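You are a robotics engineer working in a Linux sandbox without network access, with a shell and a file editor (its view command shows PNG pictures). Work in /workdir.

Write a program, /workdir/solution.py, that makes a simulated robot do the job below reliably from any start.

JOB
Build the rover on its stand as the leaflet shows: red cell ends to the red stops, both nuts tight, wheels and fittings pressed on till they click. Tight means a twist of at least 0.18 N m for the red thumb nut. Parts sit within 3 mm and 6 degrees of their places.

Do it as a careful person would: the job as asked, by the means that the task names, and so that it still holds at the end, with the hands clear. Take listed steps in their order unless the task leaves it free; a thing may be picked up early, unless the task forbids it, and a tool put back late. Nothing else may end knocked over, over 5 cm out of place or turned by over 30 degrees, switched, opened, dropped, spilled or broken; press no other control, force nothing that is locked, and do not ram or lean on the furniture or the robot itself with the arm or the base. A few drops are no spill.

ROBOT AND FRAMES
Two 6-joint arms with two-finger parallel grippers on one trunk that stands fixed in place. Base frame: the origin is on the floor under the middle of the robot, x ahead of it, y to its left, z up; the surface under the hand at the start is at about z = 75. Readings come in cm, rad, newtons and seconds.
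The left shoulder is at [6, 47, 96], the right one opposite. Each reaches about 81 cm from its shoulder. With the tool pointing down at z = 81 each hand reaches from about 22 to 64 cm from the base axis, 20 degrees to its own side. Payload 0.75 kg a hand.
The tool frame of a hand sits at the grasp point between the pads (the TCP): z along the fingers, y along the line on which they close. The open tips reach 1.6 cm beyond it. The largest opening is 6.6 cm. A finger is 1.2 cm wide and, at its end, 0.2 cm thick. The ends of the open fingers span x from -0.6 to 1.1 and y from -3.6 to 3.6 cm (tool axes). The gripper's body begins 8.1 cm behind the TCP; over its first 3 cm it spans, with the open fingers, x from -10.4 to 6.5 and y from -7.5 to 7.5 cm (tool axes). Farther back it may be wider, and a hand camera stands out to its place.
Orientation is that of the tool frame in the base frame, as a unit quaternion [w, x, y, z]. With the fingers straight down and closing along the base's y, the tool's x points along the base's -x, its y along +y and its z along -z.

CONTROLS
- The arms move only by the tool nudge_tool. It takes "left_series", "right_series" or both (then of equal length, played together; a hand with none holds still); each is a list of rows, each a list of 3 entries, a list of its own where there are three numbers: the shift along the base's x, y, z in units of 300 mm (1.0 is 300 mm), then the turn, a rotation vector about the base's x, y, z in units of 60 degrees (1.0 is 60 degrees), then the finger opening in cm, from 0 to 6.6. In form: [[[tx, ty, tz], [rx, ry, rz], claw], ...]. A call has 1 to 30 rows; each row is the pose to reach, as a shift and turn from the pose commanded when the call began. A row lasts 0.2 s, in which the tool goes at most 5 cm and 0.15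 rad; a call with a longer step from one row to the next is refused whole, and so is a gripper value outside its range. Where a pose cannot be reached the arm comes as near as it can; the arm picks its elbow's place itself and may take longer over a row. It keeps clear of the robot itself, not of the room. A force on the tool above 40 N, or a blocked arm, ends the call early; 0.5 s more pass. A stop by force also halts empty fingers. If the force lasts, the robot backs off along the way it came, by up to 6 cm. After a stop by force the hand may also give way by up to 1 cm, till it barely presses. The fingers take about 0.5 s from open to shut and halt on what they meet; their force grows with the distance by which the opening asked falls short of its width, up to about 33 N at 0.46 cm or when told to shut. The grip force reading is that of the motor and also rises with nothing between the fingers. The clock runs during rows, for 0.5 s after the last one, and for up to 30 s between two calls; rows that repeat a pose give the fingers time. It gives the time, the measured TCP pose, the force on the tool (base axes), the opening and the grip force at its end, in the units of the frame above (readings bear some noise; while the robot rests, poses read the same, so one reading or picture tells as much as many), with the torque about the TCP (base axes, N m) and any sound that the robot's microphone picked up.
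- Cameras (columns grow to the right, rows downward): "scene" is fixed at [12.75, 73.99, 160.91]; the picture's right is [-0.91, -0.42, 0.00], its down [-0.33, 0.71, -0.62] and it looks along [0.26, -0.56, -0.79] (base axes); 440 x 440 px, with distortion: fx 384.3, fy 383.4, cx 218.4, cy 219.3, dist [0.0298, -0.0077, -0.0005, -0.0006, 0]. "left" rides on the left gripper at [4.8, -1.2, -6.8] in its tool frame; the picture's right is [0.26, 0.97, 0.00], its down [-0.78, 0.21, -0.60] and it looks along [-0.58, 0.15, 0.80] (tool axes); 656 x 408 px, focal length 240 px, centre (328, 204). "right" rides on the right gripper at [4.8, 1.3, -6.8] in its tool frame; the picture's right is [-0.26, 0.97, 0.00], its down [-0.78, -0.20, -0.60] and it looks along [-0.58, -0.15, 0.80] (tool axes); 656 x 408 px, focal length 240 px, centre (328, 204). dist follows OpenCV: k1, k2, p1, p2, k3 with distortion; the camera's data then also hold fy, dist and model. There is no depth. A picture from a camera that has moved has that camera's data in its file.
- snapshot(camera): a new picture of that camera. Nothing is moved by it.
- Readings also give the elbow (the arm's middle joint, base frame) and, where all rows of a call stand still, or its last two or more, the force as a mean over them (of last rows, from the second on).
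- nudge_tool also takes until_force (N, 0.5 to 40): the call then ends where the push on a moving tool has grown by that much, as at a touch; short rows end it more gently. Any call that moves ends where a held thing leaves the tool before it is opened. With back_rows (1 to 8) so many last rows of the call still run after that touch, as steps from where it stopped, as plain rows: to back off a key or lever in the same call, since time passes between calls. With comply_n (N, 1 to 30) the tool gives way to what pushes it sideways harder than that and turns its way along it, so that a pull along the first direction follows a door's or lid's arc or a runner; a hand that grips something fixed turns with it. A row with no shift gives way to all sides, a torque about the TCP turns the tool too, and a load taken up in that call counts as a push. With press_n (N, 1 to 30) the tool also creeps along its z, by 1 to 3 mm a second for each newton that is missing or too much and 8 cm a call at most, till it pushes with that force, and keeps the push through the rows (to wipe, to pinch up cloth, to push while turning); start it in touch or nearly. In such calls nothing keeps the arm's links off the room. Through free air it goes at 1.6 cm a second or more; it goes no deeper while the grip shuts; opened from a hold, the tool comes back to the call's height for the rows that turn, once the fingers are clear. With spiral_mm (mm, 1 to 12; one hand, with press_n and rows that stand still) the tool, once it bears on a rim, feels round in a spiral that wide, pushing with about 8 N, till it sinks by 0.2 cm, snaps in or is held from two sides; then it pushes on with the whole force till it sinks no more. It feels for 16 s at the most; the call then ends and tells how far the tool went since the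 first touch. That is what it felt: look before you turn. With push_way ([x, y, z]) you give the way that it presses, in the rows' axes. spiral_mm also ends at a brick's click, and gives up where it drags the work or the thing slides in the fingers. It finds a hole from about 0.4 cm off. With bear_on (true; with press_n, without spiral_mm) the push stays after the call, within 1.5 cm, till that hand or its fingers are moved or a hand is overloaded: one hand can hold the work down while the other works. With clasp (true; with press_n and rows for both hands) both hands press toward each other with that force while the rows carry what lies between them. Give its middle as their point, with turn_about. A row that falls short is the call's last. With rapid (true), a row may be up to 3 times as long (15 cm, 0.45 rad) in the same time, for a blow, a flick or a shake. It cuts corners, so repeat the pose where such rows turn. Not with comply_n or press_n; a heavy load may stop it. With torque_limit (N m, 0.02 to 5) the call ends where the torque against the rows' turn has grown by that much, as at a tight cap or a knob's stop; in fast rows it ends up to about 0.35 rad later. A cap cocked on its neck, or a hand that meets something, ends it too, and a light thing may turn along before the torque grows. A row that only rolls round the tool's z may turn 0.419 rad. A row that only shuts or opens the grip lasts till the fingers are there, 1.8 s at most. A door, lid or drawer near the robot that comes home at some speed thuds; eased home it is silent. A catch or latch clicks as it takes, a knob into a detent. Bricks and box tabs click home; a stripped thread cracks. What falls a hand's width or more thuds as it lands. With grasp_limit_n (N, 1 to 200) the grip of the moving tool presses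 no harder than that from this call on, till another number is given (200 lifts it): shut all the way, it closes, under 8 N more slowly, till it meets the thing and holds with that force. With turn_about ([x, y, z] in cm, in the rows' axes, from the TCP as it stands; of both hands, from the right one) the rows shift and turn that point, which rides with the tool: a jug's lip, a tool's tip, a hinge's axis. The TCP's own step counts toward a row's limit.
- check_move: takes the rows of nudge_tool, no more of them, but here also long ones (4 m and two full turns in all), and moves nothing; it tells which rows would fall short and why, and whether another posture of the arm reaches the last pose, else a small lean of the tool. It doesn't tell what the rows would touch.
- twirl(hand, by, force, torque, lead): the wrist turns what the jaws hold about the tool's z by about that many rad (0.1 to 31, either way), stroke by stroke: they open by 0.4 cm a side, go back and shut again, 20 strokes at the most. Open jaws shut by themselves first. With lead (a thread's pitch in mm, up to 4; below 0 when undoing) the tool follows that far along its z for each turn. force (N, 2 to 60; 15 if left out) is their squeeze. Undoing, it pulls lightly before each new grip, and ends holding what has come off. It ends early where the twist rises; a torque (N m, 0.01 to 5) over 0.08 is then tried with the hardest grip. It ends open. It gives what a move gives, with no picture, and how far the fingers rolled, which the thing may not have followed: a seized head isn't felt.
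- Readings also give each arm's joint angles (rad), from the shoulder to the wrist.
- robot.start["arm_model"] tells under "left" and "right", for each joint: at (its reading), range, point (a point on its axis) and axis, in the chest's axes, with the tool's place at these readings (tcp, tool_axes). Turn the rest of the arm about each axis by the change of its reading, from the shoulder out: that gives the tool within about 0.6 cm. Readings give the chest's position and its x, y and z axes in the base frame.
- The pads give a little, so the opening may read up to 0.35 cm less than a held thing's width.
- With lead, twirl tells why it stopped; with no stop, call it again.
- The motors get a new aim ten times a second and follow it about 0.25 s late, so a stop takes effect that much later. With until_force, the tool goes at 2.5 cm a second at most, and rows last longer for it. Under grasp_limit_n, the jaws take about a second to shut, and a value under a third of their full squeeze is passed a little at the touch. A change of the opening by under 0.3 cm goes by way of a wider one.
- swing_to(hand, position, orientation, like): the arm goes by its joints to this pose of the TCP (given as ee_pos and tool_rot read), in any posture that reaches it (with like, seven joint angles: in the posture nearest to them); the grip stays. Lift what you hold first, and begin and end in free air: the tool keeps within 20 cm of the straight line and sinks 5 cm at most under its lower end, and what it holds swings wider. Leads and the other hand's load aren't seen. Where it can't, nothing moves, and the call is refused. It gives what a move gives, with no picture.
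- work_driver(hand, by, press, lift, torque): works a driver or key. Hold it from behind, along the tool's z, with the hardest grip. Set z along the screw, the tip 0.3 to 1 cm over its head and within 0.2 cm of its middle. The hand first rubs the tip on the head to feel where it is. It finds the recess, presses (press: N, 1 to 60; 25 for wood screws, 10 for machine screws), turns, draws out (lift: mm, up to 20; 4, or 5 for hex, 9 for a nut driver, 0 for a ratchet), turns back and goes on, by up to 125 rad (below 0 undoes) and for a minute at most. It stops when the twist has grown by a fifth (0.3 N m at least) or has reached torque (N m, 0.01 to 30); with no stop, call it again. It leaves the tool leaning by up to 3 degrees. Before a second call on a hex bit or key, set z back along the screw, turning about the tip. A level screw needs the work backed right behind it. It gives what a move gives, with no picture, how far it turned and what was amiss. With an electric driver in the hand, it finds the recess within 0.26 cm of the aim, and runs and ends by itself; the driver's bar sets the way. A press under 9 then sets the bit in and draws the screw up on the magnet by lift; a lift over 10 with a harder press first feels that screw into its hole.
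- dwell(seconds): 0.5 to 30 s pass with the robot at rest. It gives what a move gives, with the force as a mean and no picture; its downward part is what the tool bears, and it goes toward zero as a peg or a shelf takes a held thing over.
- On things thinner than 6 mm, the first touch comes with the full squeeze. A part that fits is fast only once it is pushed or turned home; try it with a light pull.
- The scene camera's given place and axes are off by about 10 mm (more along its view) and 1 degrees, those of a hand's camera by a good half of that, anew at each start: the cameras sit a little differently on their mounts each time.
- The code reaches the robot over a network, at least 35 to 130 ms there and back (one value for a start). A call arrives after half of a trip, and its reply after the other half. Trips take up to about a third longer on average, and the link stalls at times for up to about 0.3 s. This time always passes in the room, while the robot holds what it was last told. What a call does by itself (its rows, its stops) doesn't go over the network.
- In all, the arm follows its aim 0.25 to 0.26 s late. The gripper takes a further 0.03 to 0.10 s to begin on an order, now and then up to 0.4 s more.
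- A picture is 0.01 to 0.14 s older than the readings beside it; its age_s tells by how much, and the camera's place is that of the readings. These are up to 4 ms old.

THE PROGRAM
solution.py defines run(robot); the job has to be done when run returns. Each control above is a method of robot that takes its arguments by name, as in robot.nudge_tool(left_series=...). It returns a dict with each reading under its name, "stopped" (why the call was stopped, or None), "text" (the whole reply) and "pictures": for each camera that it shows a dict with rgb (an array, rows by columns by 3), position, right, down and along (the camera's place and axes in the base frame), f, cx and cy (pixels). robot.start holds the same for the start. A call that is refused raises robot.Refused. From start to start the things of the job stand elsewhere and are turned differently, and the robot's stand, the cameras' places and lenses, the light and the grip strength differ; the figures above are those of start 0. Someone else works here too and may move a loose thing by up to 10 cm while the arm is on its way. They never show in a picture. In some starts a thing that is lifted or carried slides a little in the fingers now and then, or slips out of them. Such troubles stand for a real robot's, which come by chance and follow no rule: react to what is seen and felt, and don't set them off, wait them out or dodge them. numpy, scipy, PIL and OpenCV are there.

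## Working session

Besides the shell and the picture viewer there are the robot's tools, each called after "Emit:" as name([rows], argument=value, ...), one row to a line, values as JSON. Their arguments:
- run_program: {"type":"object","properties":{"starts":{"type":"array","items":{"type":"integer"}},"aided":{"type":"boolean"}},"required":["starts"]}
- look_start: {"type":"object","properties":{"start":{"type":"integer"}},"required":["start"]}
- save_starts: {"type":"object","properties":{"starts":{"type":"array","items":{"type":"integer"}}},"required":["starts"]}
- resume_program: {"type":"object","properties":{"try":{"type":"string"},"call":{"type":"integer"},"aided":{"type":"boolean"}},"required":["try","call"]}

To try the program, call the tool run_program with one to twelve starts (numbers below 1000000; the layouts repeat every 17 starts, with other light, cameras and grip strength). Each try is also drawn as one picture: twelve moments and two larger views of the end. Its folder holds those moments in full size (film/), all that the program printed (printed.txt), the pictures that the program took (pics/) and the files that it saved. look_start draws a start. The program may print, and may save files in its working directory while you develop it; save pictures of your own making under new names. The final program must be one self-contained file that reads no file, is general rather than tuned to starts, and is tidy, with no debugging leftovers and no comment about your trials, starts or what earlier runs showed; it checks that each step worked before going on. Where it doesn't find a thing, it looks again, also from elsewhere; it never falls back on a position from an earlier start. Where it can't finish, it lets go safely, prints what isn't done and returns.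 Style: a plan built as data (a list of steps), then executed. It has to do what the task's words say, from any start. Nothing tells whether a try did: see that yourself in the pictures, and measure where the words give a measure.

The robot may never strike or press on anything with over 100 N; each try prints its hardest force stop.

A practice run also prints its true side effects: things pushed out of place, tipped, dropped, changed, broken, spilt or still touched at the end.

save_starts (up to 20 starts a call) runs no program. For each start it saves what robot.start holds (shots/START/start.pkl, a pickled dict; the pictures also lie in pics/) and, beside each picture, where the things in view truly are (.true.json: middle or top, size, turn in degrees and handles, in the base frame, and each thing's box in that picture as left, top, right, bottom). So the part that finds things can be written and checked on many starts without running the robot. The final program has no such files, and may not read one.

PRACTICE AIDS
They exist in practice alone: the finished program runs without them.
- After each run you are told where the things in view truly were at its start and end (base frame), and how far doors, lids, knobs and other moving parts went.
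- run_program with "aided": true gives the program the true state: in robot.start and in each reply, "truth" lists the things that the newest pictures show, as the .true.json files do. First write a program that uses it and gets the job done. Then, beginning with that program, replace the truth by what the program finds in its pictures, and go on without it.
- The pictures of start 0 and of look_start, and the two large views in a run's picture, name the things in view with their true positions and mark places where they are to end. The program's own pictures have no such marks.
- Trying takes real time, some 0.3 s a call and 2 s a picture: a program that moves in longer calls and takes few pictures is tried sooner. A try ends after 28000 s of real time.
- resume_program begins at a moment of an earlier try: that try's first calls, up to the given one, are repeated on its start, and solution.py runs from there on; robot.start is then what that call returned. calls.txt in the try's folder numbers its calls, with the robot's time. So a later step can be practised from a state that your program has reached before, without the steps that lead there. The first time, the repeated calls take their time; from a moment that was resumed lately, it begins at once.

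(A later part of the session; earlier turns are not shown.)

```bash
cd /workdir; ls; wc -l src/*.py; ls dev
```

```text
dev
g
leaf0.png
leaf1.png
leaf2.png
pics
runs
sc_a.png
sc_b.png
shots
solution.py
src
start0
sv
v.png
v2.png
   255 src/a_geometry.py
   145 src/b_parts.py
   323 src/c_vision.py
    82 src/d_robot.py
   389 src/e_world.py
    45 src/e_zchart.py
   138 src/f_arm.py
   139 src/g_planner.py
   368 src/h_skills.py
   391 src/i_plan.py
    49 src/j_run.py
  2324 total
antenna.pkl
armerr.py
base0.py
board.pkl
build.py
bumper.pkl
cell.pkl
ch.py
chassis.pkl
crop.py
deck.pkl
dry.py
feas.py
feas2.py
fing.py
geo.py
hooks.py
lay.py
lidar.pkl
m2.py
m3.py
m4.py
m5.py
m_chassis.py
m_parts.py
m_small.py
mont.py
motor.pkl
nut.pkl
oracle_q.py
play.py
redo.py
reh.py
rstub.py
sensor.pkl
show.py
sim.py
stand.pkl
stub.py
survey_test.py
sv
sv.py
t1.py
t2.py
t3.py
t4.py
tools.py
wheel.pkl
zoom.py
```

```bash
cd /workdir; cat src/a_geometry.py src/b_parts.py
```

```text
"""Builds the toy rover on its stand with two arms and their hand cameras.

Lengths are in cm and angles in rad; poses are 4 x 4 matrices.
"""
import functools
import itertools

import cv2
import numpy as np
from scipy.spatial import ConvexHull, cKDTree
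from scipy.spatial.transform import Rotation

cv2.setNumThreads(1)
PI = np.pi
DEG = PI / 180
TABLE = 75.0
UP = np.array([0, 0, 1.0])
AREA = (20, 80), (-50, 92)


# ---------------------------------------------------------------- poses

def turn(vector):
    return cv2.Rodrigues(np.array(vector, float))[0]


def turn_vector(matrix):
    return Rotation.from_matrix(matrix).as_rotvec()


def pose(place=(0, 0, 0), axes=None):
    out = np.eye(4)
    out[:3, 3] = place
    if axes is not None:
        out[:3, :3] = axes
    return out


def shift(x=0.0, y=0.0, z=0.0):
    return pose((x, y, z))


def rot_x(angle):
    c, s = np.cos(angle), np.sin(angle)
    return np.array([[1, 0, 0, 0], [0, c, -s, 0], [0, s, c, 0], [0, 0, 0, 1.0]])


def rot_y(angle):
    c, s = np.cos(angle), np.sin(angle)
    return np.array([[c, 0, s, 0], [0, 1, 0, 0], [-s, 0, c, 0], [0, 0, 0, 1.0]])


def rot_z(angle):
    c, s = np.cos(angle), np.sin(angle)
    return np.array([[c, -s, 0, 0], [s, c, 0, 0], [0, 0, 1, 0], [0, 0, 0, 1.0]])


def inv(a):
    return pose(-a[:3, :3].T @ a[:3, 3], a[:3, :3].T)


def carry(a, points):
    return np.asarray(points, float) @ a[:3, :3].T + a[:3, 3]


def unit(v):
    v = np.asarray(v, float)
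    return v / (np.linalg.norm(v, axis=-1, keepdims=True) + 1e-12)


def norm(v):
    return float(np.linalg.norm(v))


def ramp(value, low, high):
    return np.clip((value - low) / (high - low), 0, 1)


def wrap(angle):
    return (angle + PI) % (2 * PI) - PI


def moved(a, step):
    """The pose shifted by step[:3] and turned about its own origin by step[3:], in outer axes."""
    return pose(a[:3, 3] + step[:3], turn(step[3:]) @ a[:3, :3])


def step_between(a, b):
    return np.r_[b[:3, 3] - a[:3, 3], turn_vector(b[:3, :3] @ a[:3, :3].T)]


def between(a, b, stride, twist):
    """Poses on the straight way from a to b, with b but without a."""
    step = step_between(a, b)
    count = int(max(norm(step[:3]) / stride, norm(step[3:]) / twist)) + 1
    return np.array([moved(a, step * (k + 1) / count) for k in range(count)])


def turn_onto(a, b):
    """The smallest rotation that takes direction a to direction b."""
    cross = np.cross(a, b)
    if norm(cross) < 1e-9 and np.dot(a, b) < 0:
        return turn(PI * unit(np.cross(a, np.roll(a, 1) + 0.1)))
    return turn(unit(cross) * np.arctan2(norm(cross), np.dot(a, b)))


def nearest_spin(a, b):
    """Pose a, turned about its own z axis to be as like b as it can."""
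    own = a[:3, :3].T @ b[:3, :3]
    return a @ rot_z(np.arctan2(own[1, 0] - own[0, 1], own[0, 0] + own[1, 1]))


def heading(a):
    return float(np.arctan2(a[1, 0], a[0, 0]))


# ---------------------------------------------------------------- solids

# Hue in degrees, its tolerance, and the least saturation of the coloured materials.
HUES = {"orange": (18, 11, 0.5), "red": (1, 11, 0.35), "blue": (214, 18, 0.35), "teal": (172, 14, 0.35),
        "green": (138, 25, 0.25), "yellow": (44, 11, 0.4), "wood": (33, 10, 0.3)}
GREY = np.array([139.0, 138.0, 130.0])
MATERIALS = list(HUES) + ["black", "slate", "white", "metal", "steel", "faint", "open"]
CODE = {name: i for i, name in enumerate(MATERIALS)}
OPEN = CODE["open"]
# How surely a material differs from whatever lies behind it.
DISTINCT = np.array([0.8] * len(HUES) + [0.7, 0.3] + [0.0] * 5)


class Solid:
    """A convex body of one material; holes are convex bodies cut out of it."""

    def __init__(self, corners, material, holes=()):
        self.corners = np.array(corners, float)
        self.material = material
        self.holes = list(holes)
        hull = ConvexHull(self.corners)
        same = np.abs(hull.equations[:, None] - hull.equations[None]).max(2) < 1e-6
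        first, face = np.unique(same.argmax(1), return_inverse=True)
        self.planes = hull.equations[first]
        edges = [(*np.delete(hull.simplices[i], k), face[i], face[j])
                 for i, row in enumerate(hull.neighbors) for k, j in enumerate(row)
                 if j > i and face[i] != face[j]]
        self.edges = np.array(edges)
        self.sharp = (self.planes[self.edges[:, 2], :3] * self.planes[self.edges[:, 3], :3]).sum(1) < 0.8
        self.centre = (self.corners.min(0) + self.corners.max(0)) / 2
        self.radius = np.linalg.norm(self.corners - self.centre, axis=1).max()

    def at(self, where):
        out = object.__new__(Solid)
        out.__dict__.update(self.__dict__)
        out.corners, out.centre = carry(where, self.corners), carry(where, self.centre)
        normals = self.planes[:, :3] @ where[:3, :3].T
        out.planes = np.c_[normals, self.planes[:, 3] - normals @ where[:3, 3]]
        out.holes = [hole.at(where) for hole in self.holes]
        return out

    def span(self, eye, rays):
        """Where rays enter and leave, and through which planes."""
        slope = rays @ self.planes[:, :3].T
        reach = -(self.planes[:, :3] @ eye + self.planes[:, 3]) / np.where(slope == 0, 1e-12, slope)
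        enter, leave = np.where(slope < 0, reach, -np.inf), np.where(slope >= 0, reach, np.inf)
        return enter.max(1), leave.min(1), enter.argmax(1), leave.argmin(1)

    def distance(self, points):
        """A lower bound of the distance to points; negative inside."""
        return (points @ self.planes[:, :3].T + self.planes[:, 3]).max(-1)

    def outlines(self, eye, cut=False):
        """End points of the sharp edges and of the contours seen from the eye."""
        facing = self.planes[:, :3] @ eye + self.planes[:, 3] > 0
        a, b = facing[self.edges[:, 2]], facing[self.edges[:, 3]]
        keep = self.sharp if cut else (self.sharp & (a | b)) | (a != b)
        return self.corners[self.edges[keep, :2]]


def box(xs, ys, zs, material, holes=()):
    return Solid(list(itertools.product(xs, ys, zs)), material, holes)


def lathe(profile, material, x=0.0, y=0.0, holes=()):
    """A round body about a line along z, from (height, radius) pairs."""
    count = 24 if max(r for _, r in profile) > 0.58 else 12
    angles = (np.arange(count) + 0.5) * 2 * PI / count
    grow = 1 + (PI / count) ** 2 / 3
    return Solid([(x + grow * r * np.cos(a), y + grow * r * np.sin(a), z) for z, r in profile for a in angles],
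                 material, holes)


def rod(zs, radius, material, x=0.0, y=0.0, holes=()):
    return lathe([(z, radius) for z in zs], material, x, y, holes)


def slab(xs, ys, zs, corner, material, holes=()):
    """A plate with rounded corners."""
    middles = [(xs[1] - corner, ys[1] - corner), (xs[0] + corner, ys[1] - corner),
               (xs[0] + corner, ys[0] + corner), (xs[1] - corner, ys[0] + corner)]
    return Solid([(x + corner * np.cos(a), y + corner * np.sin(a), z)
                  for k, (x, y) in enumerate(middles) for a in (k + np.arange(5) / 4) * PI / 2 for z in zs],
                 material, holes)


def placed(solids, where):
    return [solid.at(where) for solid in solids]


def thinned(points, spacing):
    """Indices of one point in each cube of a grid."""
    return np.sort(np.unique(np.floor(points / spacing + 0.37), axis=0, return_index=True)[1])


def skin(solids, spacing):
    """Points all over the outside of some solids, edges first, with their normals and materials."""
    random, found = np.random.default_rng(0), []
    for i, solid in enumerate(solids):
        hull = ConvexHull(solid.corners)
        faces = solid.corners[hull.simplices]
        areas = np.linalg.norm(np.cross(faces[:, 1] - faces[:, 0], faces[:, 2] - faces[:, 0]), axis=1) / 2
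        face = random.choice(len(faces), int(5 * areas.sum() / spacing ** 2) + 20, p=areas / areas.sum())
        shares = random.dirichlet(np.ones(3), len(face))
        on_edge = np.arange(len(face)) % 3 == 0
        shares[on_edge] = random.dirichlet(np.full(3, 0.08), on_edge.sum())
        points = np.einsum("nk,nkj->nj", shares, faces[face])
        keep = np.ones(len(points), bool)
        for other in solid.holes + solids[:i] + solids[i + 1:]:
            keep &= other.distance(points) > 0.005
        found.append(np.c_[points, hull.equations[face, :3], np.full(len(face), CODE[solid.material]), on_edge][keep])
    found = np.concatenate(found)
    found = found[np.argsort(-found[:, 7], kind="stable")]
    return found[:, :3], found[:, 3:6], found[:, 6].astype(int)


def cast(solids, eye, rays):
    """For each unit ray the distance to the first solid, that solid's index (or -1) and its normal."""
    depth, index, normal = np.full(len(rays), np.inf), np.full(len(rays), -1), np.zeros((len(rays), 3))
    if not solids:
        return depth, index, normal
    offsets = np.array([s.centre for s in solids]) - eye
    clear = (offsets ** 2).sum(1) - np.array([s.radius for s in solids]) ** 2
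    near = (offsets @ rays.T > np.sqrt(np.maximum(clear, 0))[:, None]) | (clear < 0)[:, None]
    for i, solid in enumerate(solids):
        which = np.flatnonzero(near[i])
        if not len(which):
            continue
        enter, leave, plane, _ = solid.span(eye, rays[which])
        facing = solid.planes[plane, :3]
        for hole in solid.holes:
            start, end, _, wall = hole.span(eye, rays[which])
            through = (start <= enter + 1e-6) & (enter < end)
            enter = np.where(through, end, enter)
            facing = np.where(through[:, None], -hole.planes[wall, :3], facing)
        hit = (enter < leave - 1e-5) & (enter > 0) & (enter < depth[which])
        which = which[hit]
        depth[which], index[which], normal[which] = enter[hit], i, facing[hit]
    return depth, index, normal


# ---------------------------------------------------------------- the things on the table

SIGNS = (1, -1)
LYING = rot_y(PI / 2)


def guide(xs, ys, zs, material, lead_x=0.0, lead_y=0.0):
    """A wall whose first x and y faces are bevelled at the top."""
    top = (xs[0] + np.sign(xs[1] - xs[0]) * lead_x, xs[1]), (ys[0] + np.sign(ys[1] - ys[0]) * lead_y, ys[1])
    return Solid([*itertools.product(xs, ys, (zs[0], zs[1] - 0.18)), *itertools.product(*top, zs[1:])], material)


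def stand_shape():
    pins = [lathe([(0, 0.375), (0.6, 0.375), (0.9, 0.22)], "metal", 0, 2.2 * s) for s in SIGNS]
    return [slab((-7.5, 7.5), (-5, 5), (-2.7, -1.76), 0.15, "slate"),
            slab((-5.53, 5.53), (-4.21, 4.21), (-1.76, 0), 0.1, "wood"), *pins]


def chassis_shape():
    holes = [rod((0, 0.4), 0.43, "open", 0, 2.2 * s) for s in SIGNS]
    solids = [slab((-9.49, 11.4), (-5.8, 5.8), (0, 0.4), 1.0, "orange", holes)]
    for a in SIGNS:
        solids += [box((9.23 * a, 9.5 * a), (-4, 4), (0.4, 2.89), "orange"), rod((0.4, 2.95), 0.7, "orange", 0, 4.7 * a),
                   lathe([(2.95, 0.29), (3.81, 0.29), (4.0, 0.2)], "metal", 0, 4.7 * a),
                   lathe([(0.4, 0.3), (1.38, 0.3), (1.5, 0.21)], "orange", 10.5, 2.8 * a),
                   box((6.2 * a - 1.35, 6.2 * a + 1.35), (-0.2, 0.2), (0.4, 1.59), "orange")]
        for b in SIGNS:
            solids.append(guide((2 * a - 1.23, 2 * a + 1.23), (3.35 * b, 3.69 * b), (0.4, 2.1),
                                "red" if a == b else "black", lead_y=0.12))
            for c in SIGNS:
                xs = (6.2 * a + 1.35 * c, 6.2 * a + 1.65 * c)
                solids += [guide(xs, (0.2 * b, b), (0.4, 2.1), "orange", 0.12),
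                           guide(xs, (4.6 * b, 5.55 * b), (0.4, 2.1), "orange", 0.12),
                           guide((6.2 * a + 0.41 * c, xs[1]), (5.55 * b, 5.8 * b), (0.4, 2.11), "orange", 0.12, 0.12),
                           guide((2 * a + 0.98 * c, 2 * a + 1.23 * c), (2.41 * b, 3.35 * b), (0.4, 1.46), "black", 0.1)]
    return solids


def motor_shape():
    return [rod((0, 0.44), 1.2, "black"), rod((0.44, 3.04), 1.21, "metal"), rod((3.04, 5.13), 1.245, "steel"),
            rod((5.13, 5.39), 0.355, "steel"), rod((5.39, 6.72), 0.28, "metal")]


def cell_shape():
    return [rod((0, 5.45), 0.9, "teal"), rod((5.45, 6.39), 0.9, "red"), rod((6.39, 6.5), 0.42, "metal")]


def bumper_shape():
    holes = [rod((0, 1.37), 0.31, "open", 0, 2.8 * s) for s in SIGNS]
    lamps = [rod((0.79, 1.0), 0.42, "yellow").at(shift(0, 0.8 * s, 2.19) @ LYING) for s in SIGNS]
    strip = lathe([(-4.88, 0.2), (-4.52, 0.45), (4.52, 0.45), (4.88, 0.2)], "black").at(shift(1, 0, 0.69) @ rot_x(PI / 2))
    return [slab((-0.78, 0.9), (-4.79, 4.79), (0, 1.37), 0.4, "white", holes),
            slab((-0.72, 0.79), (-1.59, 1.59), (1.37, 2.64), 0.15, "white"), strip, *lamps]


def deck_shape():
    holes = [rod((0, 0.3), 0.35, "open", 0, 4.7 * s) for s in SIGNS]
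    headers = [box((-7.6, -3.22), (1.75 * s, 2.28 * s), (0.3, 1.14), "black") for s in SIGNS]
    return [slab((-9.5, 9.5), (-5.6, 5.6), (0.05, 0.3), 1.0, "blue", holes), *headers,
            rod((0.3, 2.81), 1.29, "blue", 2.4, 0, [rod((1.75, 2.81), 0.83, "blue", 2.4, 0)]),
            box((7.65, 8.8), (-1.08, 1.08), (0.3, 1.19), "slate"),
            rod((0.3, 1.5), 0.66, "yellow", -8.22, 4.5, [rod((0.3, 1.5), 0.4, "open", -8.22, 4.5)])]


def nut_shape():
    knob = [(0.6, 1.2), (0.7, 1.28), (1.5, 1.28), (1.6, 1.19)]
    return [lathe(knob, "red", holes=[rod((0.6, 1.6), 0.32, "red")]), rod((0, 0.6), 0.8, "red")]


def sensor_shape():
    eyes = [rod((-0.46, 0.74), 0.8, "metal").at(shift(0, 1.32 * s, 2.15) @ LYING) for s in SIGNS]
    return [box((-0.62, -0.46), (-2.25, 2.25), (1.1, 3.2), "blue"), box((-0.6, 0.55), (-0.9, 0.9), (0.72, 1.1), "black"),
            box((-0.03, 0.03), (-0.71, 0.71), (0, 0.72), "yellow"), *eyes]


def board_shape():
    solids = [box((-3, 3), (-2.4, 2.4), (1.11, 1.27), "green"), box((-3, -1.6), (-0.62, 0.62), (1.27, 2.2), "metal"),
              box((-0.1, 1.28), (-0.69, 0.69), (1.27, 1.38), "black"), rod((1.27, 1.89), 0.3, "slate", 2.19, 0.82),
              box((2.03, 2.28), (-1.13, -0.43), (1.27, 1.56), "metal")]
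    for s in SIGNS:
        solids += [box((-2.03, 2.03), (1.76 * s, 2.22 * s), (1.27, 1.84), "black"),
                   box((-2.03, 2.03), (1.87 * s, 2.13 * s), (0.7, 1.11), "black"),
                   box((-1.95, 1.95), (1.97 * s, 2.03 * s), (0, 0.7), "faint")]
    return solids


def antenna_shape():
    return [rod((0, 0.84), 0.29, "faint"), lathe([(0.84, 0.6), (3.45, 0.6), (3.85, 0.414)], "black"),
            lathe([(3.85, 0.414), (8.54, 0.317), (8.68, 0.13)], "black")]


def lidar_shape():
    return [rod((0, 0.95), 0.8, "white"), rod((0.95, 2.23), 2.38, "white"), rod((2.23, 3.0), 2.2, "slate"),
            lathe([(3.0, 2.38), (3.48, 2.38), (3.8, 2.14)], "white")]


def wheel_shape():
    return [rod((0, 1.2), 0.77, "yellow"), rod((1.2, 3.41), 2.22, "yellow"),
            lathe([(1.22, 2.65), (1.48, 2.94), (3.1, 2.94), (3.39, 2.65)], "black")]


class Kind:
    """A sort of thing. Its key material draws the eye; downs are the sides it can lie on, the usual one first."""

    def __init__(self, name, count, solids, key, clarity, downs, is_round=False, raised=0.2, flatness=(0.5, 5)):
        self.name, self.count, self.solids, self.key, self.round = name, count, solids, CODE[key], is_round
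        self.raised, self.flatness, self.clarity = raised, flatness, clarity
        corners = np.concatenate([solid.corners for solid in solids])
        self.low, self.high = corners.min(0), corners.max(0)
        self.middle, self.size = (self.low + self.high) / 2, norm(self.high - self.low) / 2
        self.hull = Solid(corners[ConvexHull(corners).vertices], "open")
        self.points, self.normals, self.materials = skin(solids, max(0.3, self.size / 28))
        self.sample = thinned(self.points + 50 * self.materials[:, None], self.size / 14)
        self.fine, self.coarse = (self.points[thinned(self.points, spacing)] for spacing in (0.4, 1.3))
        biggest = max(solids, key=lambda solid: solid.radius)
        self.pivot = {"chassis": np.zeros(3), "motor": np.array([0, 0, 2.6]), "cell": self.middle}.get(name, biggest.centre)
        self.rests = []
        for down in downs:
            lying = pose(axes=turn_onto(unit(down), [0, 0, -1]))
            self.rests.append(shift(z=-carry(lying, corners)[:, 2].min()) @ lying)

    def twins(self, where):
        """The pose turned end for end, if that looks much the same."""
        if self.round and abs(where[2, 2]) > 0.9 or self.name == "stand":
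            return []
        pivot = carry(where, self.pivot)
        return [pose(pivot) @ rot_z(PI) @ pose(-pivot) @ where]


UNDER, OVER, FRONT, BACK, FLANK = (0, 0, -1), (0, 0, 1), (1, 0, 0), (-1, 0, 0), (0, 1, 0)
STAND = Kind("stand", 1, stand_shape(), "wood", 0.69, [UNDER], raised=0, flatness=(0.05, 0.2))
CHASSIS = Kind("chassis", 1, chassis_shape(), "orange", 0.54, [UNDER, OVER], raised=0.4, flatness=(0.3, 1))
DECK = Kind("deck", 1, deck_shape(), "blue", 0.54, [UNDER, OVER], raised=0.9)
WHEEL = Kind("wheel", 4, wheel_shape(), "black", 0.67, [FRONT, OVER, (0.5, 0, -1)], True, 0.4, (0.3, 3))
CELL = Kind("cell", 2, cell_shape(), "teal", 0.5, [FRONT, UNDER], True, 0.4, (0.3, 3))
MOTOR = Kind("motor", 4, motor_shape(), "metal", 0.66, [FRONT, UNDER], True, 0.4, (0.3, 3))
BOARD = Kind("board", 1, board_shape(), "green", 0.54, [UNDER, OVER])
NUT = Kind("nut", 2, nut_shape(), "red", 0.77, [UNDER, OVER, FRONT], True)
BUMPER = Kind("bumper", 1, bumper_shape(), "black", 0.52, [UNDER, BACK, FRONT, OVER], raised=0.4)
LIDAR = Kind("lidar", 1, lidar_shape(), "white", 0.64, [UNDER, OVER, FRONT], True)
SENSOR = Kind("sensor", 1, sensor_shape(), "blue", 0.46, [FRONT, BACK, UNDER, OVER, FLANK])
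ANTENNA = Kind("antenna", 1, antenna_shape(), "black", 0.76, [UNDER, FRONT], True, 0.4)
KIT = STAND, CHASSIS, DECK, WHEEL, CELL, MOTOR, BOARD, NUT, BUMPER, LIDAR, SENSOR, ANTENNA
```

```bash
cd /workdir; cat src/c_vision.py src/d_robot.py
```

```text
# ---------------------------------------------------------------- seeing

class Lens:
    """A pinhole camera at some pose."""

    def __init__(self, camera, f=240.0, middle=(328, 328), shape=(656, 656)):
        self.camera, self.f, self.middle = camera, f, np.array(middle) - 0.5
        self.height, self.width = shape
        self.blockers = []

    def project(self, points):
        camera = self.camera.astype(points.dtype)
        local = (points - camera[:3, 3]) @ camera[:3, :3]
        return local[..., :2] * (self.f / np.maximum(local[..., 2:], 0.3)) + self.middle.astype(points.dtype)

    def rays(self, pixels):
        flat = (np.asarray(pixels, float) - self.middle) / self.f
        return unit(np.concatenate([flat, np.ones_like(flat[..., :1])], -1)) @ self.camera[:3, :3].T

    def inside(self, pixels, margin=2):
        u, v = pixels[..., 0], pixels[..., 1]
        return (u >= margin) & (v >= margin) & (u < self.width - margin) & (v < self.height - margin)


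class View(Lens):
    """One picture of a hand camera, with how well each pixel suits each material."""

    def __init__(self, picture, camera, gain=(1, 1, 1)):
        super().__init__(camera, float(picture["f"]), (picture["cx"], picture["cy"]), picture["rgb"].shape[:2])
        self.rgb = picture["rgb"] * np.float32(gain)
        self.soft = cv2.GaussianBlur(self.rgb, (0, 0), 0.7)
        hue, saturation, value = cv2.split(cv2.cvtColor(self.soft, cv2.COLOR_RGB2HSV))
        saturation = saturation * value / (value + 12)
        suits = [ramp(saturation, 0.6 * least, 1.1 * least)
                 * ramp(np.abs((hue - middle + 180) % 360 - 180), 1.5 * spread, 0.7 * spread)
                 for middle, spread, least in HUES.values()]
        grey = ramp(saturation, 0.45, 0.25)
        suits += [ramp(value, 105, 50), ramp(value, 150, 100), grey * ramp(value, 45, 95),
                  *[(0.3 + 0.7 * ramp(saturation, 0.65, 0.45)) * (0.3 + 0.7 * ramp(value, 25, 55))] * 2, np.ones_like(value), np.ones_like(value)]
        self.suits, self.mask = np.array(suits, np.float32), np.zeros(value.shape, bool)

    def spot(self, pixels):
        at = (pixels + 0.5).astype(np.int32)
        return at[..., 1].clip(0, self.height - 1), at[..., 0].clip(0, self.width - 1)

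    def suit(self, materials, pixels):
        return self.suits[(materials, *self.spot(pixels))]

    def block(self, solids):
        """Notes the hand's own parts, which hide some of the picture."""
        self.blockers = solids
        coarse = np.stack(np.meshgrid(np.arange(2, self.width, 4), np.arange(2, self.height, 4)), -1)
        mask = cast(solids, self.camera[:3, 3], self.rays(coarse.reshape(-1, 2)))[1] >= 0
        mask = cv2.dilate(mask.reshape(coarse.shape[:2]).astype(np.uint8), np.ones((3, 3), np.uint8))
        self.mask = cv2.resize(mask, (self.width, self.height), interpolation=cv2.INTER_NEAREST) > 0

    def cover(self, solids):
        """A mask of the pixels that some solids take up."""
        mask = np.zeros(self.mask.shape, np.uint8)
        for solid in solids:
            if ((solid.corners - self.camera[:3, 3]) @ self.camera[:3, 2]).min() > 1:
                cv2.fillConvexPoly(mask, cv2.convexHull(np.int32(self.project(solid.corners).round())), 1)
        return mask > 0

    def open(self, pixels):
        return self.inside(pixels) & ~self.mask[self.spot(pixels)]

    def colours(self, pixels):
        pixels = pixels.astype(np.float32)
        return cv2.remap(self.rgb, pixels[..., 0], pixels[..., 1], cv2.INTER_LINEAR, borderMode=cv2.BORDER_REPLICATE)

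    def edges(self):
        """For a narrow and a wide tolerance and eight directions, how clear an edge runs near each pixel."""
        dx, dy = (cv2.Sobel(self.soft, -1, *order) / 8 for order in ((1, 0), (0, 1)))
        xx, yy, xy = (dx * dx).sum(2), (dy * dy).sum(2), (dx * dy).sum(2)
        along = np.arctan2(2 * xy, xx - yy) / 2 + PI / 2
        contrast = (xx + yy) / (3.5 + 0.05 * cv2.erode(self.soft.max(2), np.ones((3, 3)))) ** 2
        strength = contrast / (1 + contrast) * ramp((xx + yy) / cv2.dilate(xx + yy + 1, np.ones((3, 3))), 0.4, 0.8)
        narrow, wide, disc = [], [], cv2.getStructuringElement(cv2.MORPH_ELLIPSE, (5, 5))
        for k in range(8):
            fitting = (strength * ramp(np.abs(wrap(2 * along - k * PI / 4)), 1.15, 0.55)).astype(np.float32)
            narrow.append(cv2.blur(cv2.dilate(fitting, disc), (3, 3)))
            wide.append(cv2.blur(cv2.dilate(narrow[-1], disc), (5, 5)))
        maps = np.array([narrow, wide])
        return maps - 0.6 * maps.min(1, keepdims=True)


class Outline:
    """Points on those edges of some solids that a view should show, and what lies on their two sides."""

    def __init__(self, view, solids, others=(), spacing=4.0, most=500):
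        eye = view.camera[:3, 3]
        lines = [s.outlines(eye) for s in solids] + [h.outlines(eye, True) for s in solids for h in s.holes]
        owners = list(range(len(solids))) + [i for i, s in enumerate(solids) for _ in s.holes]
        owner = np.repeat(owners, [len(a) for a in lines])
        lines = np.concatenate(lines)
        ends = view.project(lines)
        lengths = np.minimum(np.linalg.norm(ends[:, 1] - ends[:, 0], axis=1), 500)
        total = np.cumsum(lengths)
        marks = np.arange(1, total[-1], max(np.clip(total[-1] / 120, 1.5, spacing), total[-1] / (3 * most)))
        line = np.searchsorted(total, marks)
        share = ((total[line] - marks) / lengths[line])[:, None]
        points = lines[line, 0] * share + lines[line, 1] * (1 - share)
        pixels = view.project(points)
        keep = view.inside(pixels, 3) & ((points - eye) @ view.camera[:3, 2] > 1)
        points, pixels, line = points[keep], pixels[keep], line[keep]
        tangent = unit(lines[line, 1] - lines[line, 0])
        along = unit(view.project(points + 0.01 * tangent) - pixels)
        normal = along[:, ::-1] * [1, -1]
        scene = list(solids) + list(others) + view.blockers
        rays = view.rays(np.concatenate([pixels - 1.2 * normal, pixels + 1.2 * normal, pixels]))
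        depth, index, facing = (a.reshape(3, len(points), *a.shape[1:]) for a in cast(scene, eye, rays))
        distance = np.linalg.norm(points - eye, axis=1)
        slack = 0.1 + 0.025 * distance
        material = np.array([CODE[s.material] for s in scene] + [OPEN])[index[:2]]
        for hole in (hole for solid in solids for hole in solid.holes):
            material[hole.distance(eye + rays[:2 * len(points)] * np.minimum(depth[:2], 999).reshape(-1, 1)).reshape(2, -1) < 0.001] = CODE[hole.material]
        front = depth[:2] < distance + slack
        shown = (depth[2] > distance - 0.05) & (depth[:2] > distance - slack).all(0)
        shown &= (front & (index[:2] >= 0) & (index[:2] < len(solids))).any(0)
        unlike = material[0] != material[1]
        crease = ((facing[0] * facing[1]).sum(1) < 0.8) | (front[0] != front[1])
        dark = np.isin(material, (CODE["black"], CODE["slate"])).all(0)
        keep = shown & (unlike | crease) & ~dark & (material != CODE["faint"]).all(0)
        if len(scene) > len(solids):
            fringe = view.rays(np.concatenate([pixels - 3.5 * normal, pixels + 3.5 * normal]))
            keep &= (cast(scene[len(solids):], eye, fringe)[0].reshape(2, -1) > distance - 2 * slack).all(0)
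        self.view, self.count = view, int(keep.sum())
        self.points, self.pixels, self.normal = points[keep], pixels[keep], normal[keep]
        self.tangent, self.share, self.line, self.owner = tangent[keep], share, line[keep], owner[line[keep]]
        self.material = material[:, keep]
        self.weight = np.where(unlike[keep], 1.0, 0.4)
        self.blur = np.hypot(1, 0.04 * view.f / distance[keep, None])

    def slopes(self, origin):
        """How many pixels each point moves across its edge for a small step of the body about origin."""
        axes, eye = self.view.camera[:3, :3], self.view.camera[:3, 3]
        local = (self.points - eye) @ axes
        across = (self.normal * local[:, :2]).sum(1) / local[:, 2]
        gradient = (np.c_[self.normal, -across] * (self.view.f / local[:, 2:])) @ axes.T
        return np.c_[gradient, np.cross(self.points - origin, gradient)]

    def evidence(self, reach):
        """Strength (0 to 1) and exact offset of the picture's edges at each whole pixel across the outline."""
        offsets = np.arange(-reach - 2, reach + 3)
        spots = self.pixels[:, None] + offsets[:, None] * self.normal[:, None]
        along = (self.normal[:, ::-1] * [1, -1])[:, None]
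        rows = [self.view.colours(spots + k * along) for k in (-1.2, 0, 1.2)]
        colours = sum(rows) / 3
        change = np.linalg.norm(colours[:, 2:] - colours[:, :-2], axis=2) / 2
        sideways = np.linalg.norm(rows[2] - rows[0], axis=2)[:, 2:-2] / 2.4
        before, here, after = change[:, :-2], change[:, 1:-1], change[:, 2:]
        peak = (here >= before) & (here > after)
        exact = offsets[2:-2] + peak * 0.5 * (before - after) / np.minimum(before - 2 * here + after, -1e-3)
        light = np.minimum(colours[:, :-4].max(2), colours[:, 4:].max(2))
        contrast = (here / (3.5 + 0.05 * light)) ** 2
        strength = peak * contrast / (1 + contrast) * ramp(sideways / (here + 1e-3), 0.9, 0.4)
        first, second = (self.view.suit(material[:, None], spots) for material in self.material)
        polarity = first[:, :-4] - first[:, 4:] + second[:, 4:] - second[:, :-4]
        needed = (DISTINCT[self.material].max(0) * (self.material[0] != self.material[1]))[:, None]
        strength *= (0.2 + 0.8 * first[:, :-4]) * (0.2 + 0.8 * second[:, 4:]) * (1 - needed * ramp(polarity, 0.35, 0))
        return strength * self.view.inside(spots[:, 2:-2], 1), exact


class Fit:
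    """A pose found in pictures: score is the share of the outline that was seen where it should be."""

    def __init__(self, where, score=0.0, count=0, information=None):
        self.pose, self.score, self.count = where, score, count
        self.information = np.zeros((6, 6)) if information is None else information


def spread(place, angle):
    """A covariance of a step from its standard deviations in cm and degrees."""
    return np.diag(np.r_[np.ones(3) * place, np.ones(3) * angle * DEG] ** 2)


def match(strength, exact, predicted, width):
    """Soft choice of an edge for each outline point: its weight and its offset."""
    chance = strength * np.exp(-0.5 * ((exact - predicted[:, None]) / width) ** 2)
    total = chance.sum(1)
    return total / (total + 0.12), (chance * exact).sum(1) / (total + 1e-9), chance.max(1)


def agreement(matched, weight, normal):
    """The share of an outline that is matched, with extra weight on the direction in which it is least so."""
    angles = np.arange(6) * PI / 6
    facing = weight[:, None] * (normal @ np.array([np.cos(angles), np.sin(angles)])) ** 6
    mean = matched @ weight / weight.sum()
    return 0.65 * mean + 0.35 * ((matched @ facing + mean) / (facing.sum(0) + 2)).min()


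def fit(views, solids, guess, covariance, others=(), rounds=3, tries=1500, riders=()):
    """Fits a body's edges to the pictures, from a guess of known covariance; others and riders may hide them."""
    random = np.random.default_rng(0)
    prior, where, result = np.linalg.inv(covariance), guess, Fit(guess)
    root = np.linalg.cholesky(covariance)
    for number in range(rounds):
        body = placed(solids, where)
        outlines = [o for o in (Outline(view, body, [*others, *placed(riders, where)]) for view in views) if o.count > 3]
        if sum(o.count for o in outlines) < 12:
            return Fit(guess)
        slopes = np.concatenate([o.slopes(where[:3, 3]) for o in outlines])
        weight, normal, blur = (np.concatenate(a) for a in zip(*((o.weight, o.normal, o.blur) for o in outlines)))
        doubt = np.sqrt(((slopes @ root) ** 2).sum(1).mean())
        reach = int(np.clip(2.5 * doubt * 0.45 ** number, 4, 26))
        strength, exact = (np.concatenate(a) for a in zip(*(o.evidence(reach) for o in outlines)))
        so_far = step_between(guess, where)
        trust = min(1.0, 60 / weight.sum())
        starts, widths = [np.zeros(6)], (2.0, 1.4, 1.0, 0.8, 0.7, 0.7)
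        if reach > 4 and tries:
            draws = random.normal(size=(tries, 6)) * random.choice([0.5, 1, 1.3], (tries, 1)) @ root.T * 0.45 ** number
            width = max(1.5, reach / 8)
            table = cv2.GaussianBlur(np.pad(strength, ((0, 0), (8, 8))), (17, 1), width) * width * 2.5
            table = np.minimum(table, 1) * weight[:, None]
            some = random.permutation(len(weight))[:150]
            column = np.rint(draws @ slopes[some].T).astype(int).clip(-reach - 8, reach + 8) + reach + 8
            starts += list(draws[np.argsort(-table[some, column].sum(1))[:6 if number == 0 else 2]])
            widths = (1.5 * width, 1.5 * width, width) + widths
        best = None
        for step in starts:
            for width in widths:
                sure, offset, _ = match(strength, exact, slopes @ step, np.maximum(width, 0.7 * blur))
                weighted = slopes * (sure * weight * trust / (0.5 * width) ** 2)[:, None]
                information = weighted.T @ slopes
                step = np.linalg.solve(information + prior, weighted.T @ offset - prior @ so_far)
            score = agreement(match(strength, exact, slopes @ step, blur)[2], weight, normal)
            merit = score - 0.004 * (step + so_far) @ prior @ (step + so_far)
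            if best is None or merit > best[0]:
                best = merit, score, step, information
        where = moved(where, best[2])
        result = Fit(where, best[1], len(weight), best[3])
        if number and np.abs(slopes @ best[2]).max() < 0.7:
            break
    return result


def exposure(view, kind, where, others=()):
    """Pixels and materials of some points that are in sight on a thing, and what share of it that is."""
    some = kind.sample
    points, materials = carry(where, kind.points[some]), kind.materials[some]
    eye = view.camera[:3, 3]
    facing = ((kind.normals[some] @ where[:3, :3].T) * unit(eye - points)).sum(1) > 0.2
    points, materials = points[facing], materials[facing]
    pixels, rays, distance = view.project(points), unit(points - eye), np.linalg.norm(points - eye, axis=1)
    outer = (cast(placed(kind.solids, where), eye, rays)[0] > distance - 0.05) & (materials != CODE["faint"])
    seen = outer & view.inside(pixels) & (rays @ view.camera[:3, 2] > 0.3)
    seen &= cast(list(others) + view.blockers, eye, rays)[0] > distance - 0.05
    return pixels[seen], materials[seen], seen.sum() / max(outer.sum(), 1)


def filling(view, kind, where, others=()):
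    """How well the picture's colours suit a thing at some pose, and what share of it is in sight."""
    pixels, materials, share = exposure(view, kind, where, others)
    suits = view.suit(materials, pixels)
    shares = [(suits[materials == m].mean(), np.sqrt((materials == m).sum())) for m in np.unique(materials)]
    fill = np.exp(sum(np.log(0.1 + 0.9 * a) * b for a, b in shares) / sum(b for _, b in shares)) if shares else 0.5
    return fill, share


@functools.cache
def template(kind, rest, bearing, slant):
    """Forty edge points, their directions, and forty coloured points of a resting thing seen from some side."""
    body, lying = placed(kind.solids, kind.rests[rest]), kind.rests[rest]
    camera = pose(carry(lying, kind.middle)) @ rot_z(bearing * PI / 12) @ rot_y((slant + 0.5) * PI / 12) @ shift(z=30) @ DOWN
    random, eye = np.random.default_rng(0), camera[:3, 3]
    outline = Outline(Lens(camera), body, spacing=1.5)
    weight = outline.weight * np.where((outline.material == OPEN).any(0), 2, 1)
    edge = random.permutation(np.searchsorted(np.cumsum(weight), (np.arange(40) + 0.5) / 40 * weight.sum()))
    some = random.permutation(len(kind.points))[:900]
    points, materials = carry(lying, kind.points[some]), kind.materials[some]
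    facing = -(unit(points - eye) * (kind.normals[some] @ lying[:3, :3].T)).sum(1)
    seen = (cast(body, eye, unit(points - eye))[0] > np.linalg.norm(points - eye, axis=1) - 0.03) & (facing > 0.25)
    weight = seen * facing / np.sqrt(np.bincount(materials, seen)[materials] + 1)
    spot = random.choice(len(points), 40, p=weight / weight.sum())
    return np.float32([outline.points[edge], outline.tangent[edge], points[spot]]), materials[spot]


def scan(view, kind, rest, wanted, taken, most):
    """Poses at which a picture suggests a thing lying in a given way; wanted places only, and not on taken pixels."""
    lying, eye = kind.rests[rest], view.camera[:3, 3]
    middle, pitch = carry(lying, kind.middle), np.clip(kind.size / 9, 0.35, 0.9)
    cells = np.stack(np.meshgrid(np.arange(*AREA[0], pitch), np.arange(*AREA[1], pitch),
                                 TABLE + kind.raised + middle[2]), -1).reshape(-1, 3)
    cells = cells[view.inside(view.project(cells)) & (np.linalg.norm(cells - eye, axis=1) < 50)
                  & ((cells - eye) @ view.camera[:3, 2] > 3)]
    nearby = cv2.dilate(view.suits[kind.key] * ~view.mask, np.ones((15, 15)))
    busy = cv2.blur(view.edges[0].max(0) * ~view.mask, (41, 41))
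    spots = view.spot(view.project(cells))
    cells = cells[(nearby[spots] > 0.5) & (busy[spots] > (0.08 if kind.size < 5 else 0)) & ~taken[spots] & wanted(cells)]
    if not len(cells):
        return []
    yaws = np.zeros(1) if kind.round and abs(lying[2, 2]) > 0.99 else np.arange(0, 2 * PI, PI / (18 if kind.size > 4.5 else 12))
    cell, yaw = (a.ravel() for a in np.meshgrid(np.arange(len(cells)), yaws))
    back = eye - cells
    slant = np.minimum(np.arccos(unit(back)[:, 2]) // (PI / 12), 5).astype(int)[cell]
    bearing = np.rint((np.arctan2(back[:, 1], back[:, 0])[cell] - yaw) / (PI / 12)).astype(int) % 24
    sides, side = np.unique(slant * 24 + bearing, return_inverse=True)
    shapes, materials = (np.array(a) for a in zip(*(template(kind, rest, k % 24, k // 24) for k in sides.tolist())))
    shapes = shapes - np.float32([middle, 0 * middle, middle])[:, None]
    for count, kept in ((10, 6000), (40, 1500)):
        own = shapes[side, :, :count]
        c, s = np.float32([np.cos(yaw), np.sin(yaw)])[..., None, None]
        own = np.stack([c * own[..., 0] - s * own[..., 1], s * own[..., 0] + c * own[..., 1], own[..., 2]], -1)
        centres = np.float32(cells[cell, None])
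        pixels, colour = view.project(centres + own[:, 0]), view.project(centres + own[:, 2])
        run = view.project(centres + own[:, 0] + 0.1 * own[:, 1]) - pixels
        way = np.rint(np.arctan2(run[..., 1], run[..., 0]) / (PI / 8)).astype(int) % 8
        score = np.where(view.open(pixels), view.edges[(int(kind.size > 5), way, *view.spot(pixels))], 0.4).mean(1)
        suits = np.where(taken[view.spot(colour)], 0.3, view.suit(materials[side, :count], colour))
        score *= np.where(view.open(colour), suits, 0.6).mean(1)
        best = np.argsort(-score)[:kept]
        cell, yaw, side, score = cell[best], yaw[best], side[best], score[best]
    found = []
    while len(found) < most and score.max() > 0.25:
        i = score.argmax()
        found.append(pose(cells[cell[i]]) @ rot_z(yaw[i]) @ pose(-middle) @ lying)
        score[(np.linalg.norm(cells[cell] - cells[cell[i]], axis=1) < 0.5 * kind.size)
              & (np.abs(wrap(2 * (yaw - yaw[i]))) < 1.2)] = 0
    return found


# ---------------------------------------------------------------- the robot's build

LOWEST = np.array([-3.054, -1.815, 0.035, -3.054, -1.833, -3.054])
HIGHEST = np.array([3.054, 1.222, 3.107, 3.054, 2.199, 3.054])
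UPPER_ARM, FOREARM, WRIST = np.array([5.955, 0, 30.0]), 30.0, 19.97
CRANK = np.arctan2(UPPER_ARM[0], UPPER_ARM[2])
WIDEST, TIP = 6.6, np.array([0.28, 0, 1.6])
DOWN = np.diag([-1.0, 1, -1, 1])


class Linkage:
    """The joints of one arm."""

    def __init__(self, side):
        self.sign = -1 if side == "left" else 1
        self.shoulder = np.array([6, -47.0 * self.sign, 96])

    def frames(self, q):
        """The frames of the six joints and of the tool."""
        s = self.sign
        out = [pose(self.shoulder) @ rot_z(s * q[0])]
        for link in (rot_y(q[1]), pose(UPPER_ARM) @ rot_y(q[2]), shift(z=FOREARM) @ rot_z(s * q[3]),
                     rot_y(q[4]), rot_z(s * q[5]), shift(z=WRIST)):
            out.append(out[-1] @ link)
        return np.array(out)

    def tool(self, q):
        return self.frames(q)[6]

    def jacobian(self, q):
        frames = self.frames(q)
        axes = frames[np.arange(6), :3, [2, 1, 1, 2, 1, 2]] * np.array([self.sign, 1, 1, self.sign, 1, self.sign])[:, None]
        return np.r_[np.cross(axes, frames[6, :3, 3] - frames[:6, :3, 3]).T, axes.T]

    def joints(self, tools):
        """Joint angles for one or many tool poses; the elbow is straight for those out of reach."""
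        wrist = tools[..., :3, 3] - WRIST * tools[..., :3, 2] - self.shoulder
        swing, out, up = np.arctan2(wrist[..., 1], wrist[..., 0]), np.hypot(wrist[..., 0], wrist[..., 1]), wrist[..., 2]
        upper = norm(UPPER_ARM)
        elbow = np.arccos(np.clip((out ** 2 + up ** 2 - upper ** 2 - FOREARM ** 2) / (2 * upper * FOREARM), -1, 1))
        lift = np.arctan2(out, up) - np.arctan2(FOREARM * np.sin(elbow), upper + FOREARM * np.cos(elbow))
        c, s, cp, sp = np.cos(swing), np.sin(swing), np.cos(lift + elbow), np.sin(lift + elbow)
        forearm = np.stack([np.stack(row, -1) for row in ((c * cp, s * cp, -sp), (-s, c, 0 * c), (c * sp, s * sp, cp))], -2)
        hand = forearm @ tools[..., :3, :3]
        return np.stack([self.sign * swing, lift - CRANK, elbow + CRANK,
                         self.sign * np.arctan2(hand[..., 1, 2], hand[..., 0, 2]),
                         np.arccos(np.clip(hand[..., 2, 2], -1, 1)),
                         self.sign * np.arctan2(hand[..., 2, 1], -hand[..., 2, 0])], -1)


def strain(q):
    """How awkward postures are; infinite near a joint's stop, a straight elbow or wrist, or the robot's chest."""
    room = np.minimum(q - LOWEST, HIGHEST - q).min(-1)
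    elbow, wrist = q[..., 2] - CRANK, q[..., 4]
    ahead = np.cos(q[..., 0]) * (norm(UPPER_ARM) * np.sin(q[..., 1] + CRANK) + FOREARM * np.sin(q[..., 1] + q[..., 2]))
    cost = 2 * ramp(elbow, 0.9, 0.3) ** 2 + ramp(wrist, 0.7, 0.2) ** 2 + ramp(room, 0.4, 0.1) ** 2 + ramp(ahead, 19, 15.5)
    return np.where((room > 0.1) & (elbow > 0.3) & (wrist > 0.2) & (ahead > 15.5), cost, np.inf)


def finger(side, gap, zs):
    """The piece of a finger between two heights along the tool."""
    corners = []
    for z in zs:
        back = TIP[2] - z
        corners += [(x, side * (gap / 2 + y), z) for x in (-0.22 - 0.359 * back, 0.79 + 0.193 * back)
                    for y in (0.098 * back, 0.1 + 0.456 * back)]
    return Solid(corners, "black")


def fingers(gap, zs=(TIP[2], -4.6)):
    return [finger(s, gap, zs) for s in SIGNS]


def knuckles(gap):
    return [box((-3.2, 2.5), (s * (gap / 2 + 0.4), s * (gap / 2 + 3.1)), (-8.1, -4.4), "black") for s in SIGNS]


# Crossbar, counterpart of the camera, camera and wrist.
HAND_BODY = [box((-3.2, 3.0), (-7.5, 7.5), (-12, -8.1), "black"), box((-10.4, -3), (-2.4, 2.4), (-13.3, -8.1), "black"),
             box((3, 6.5), (-2.7, 2.7), (-10, -5.4), "black"), box((-4, 4), (-4, 4), (-23, -12), "black")]
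```

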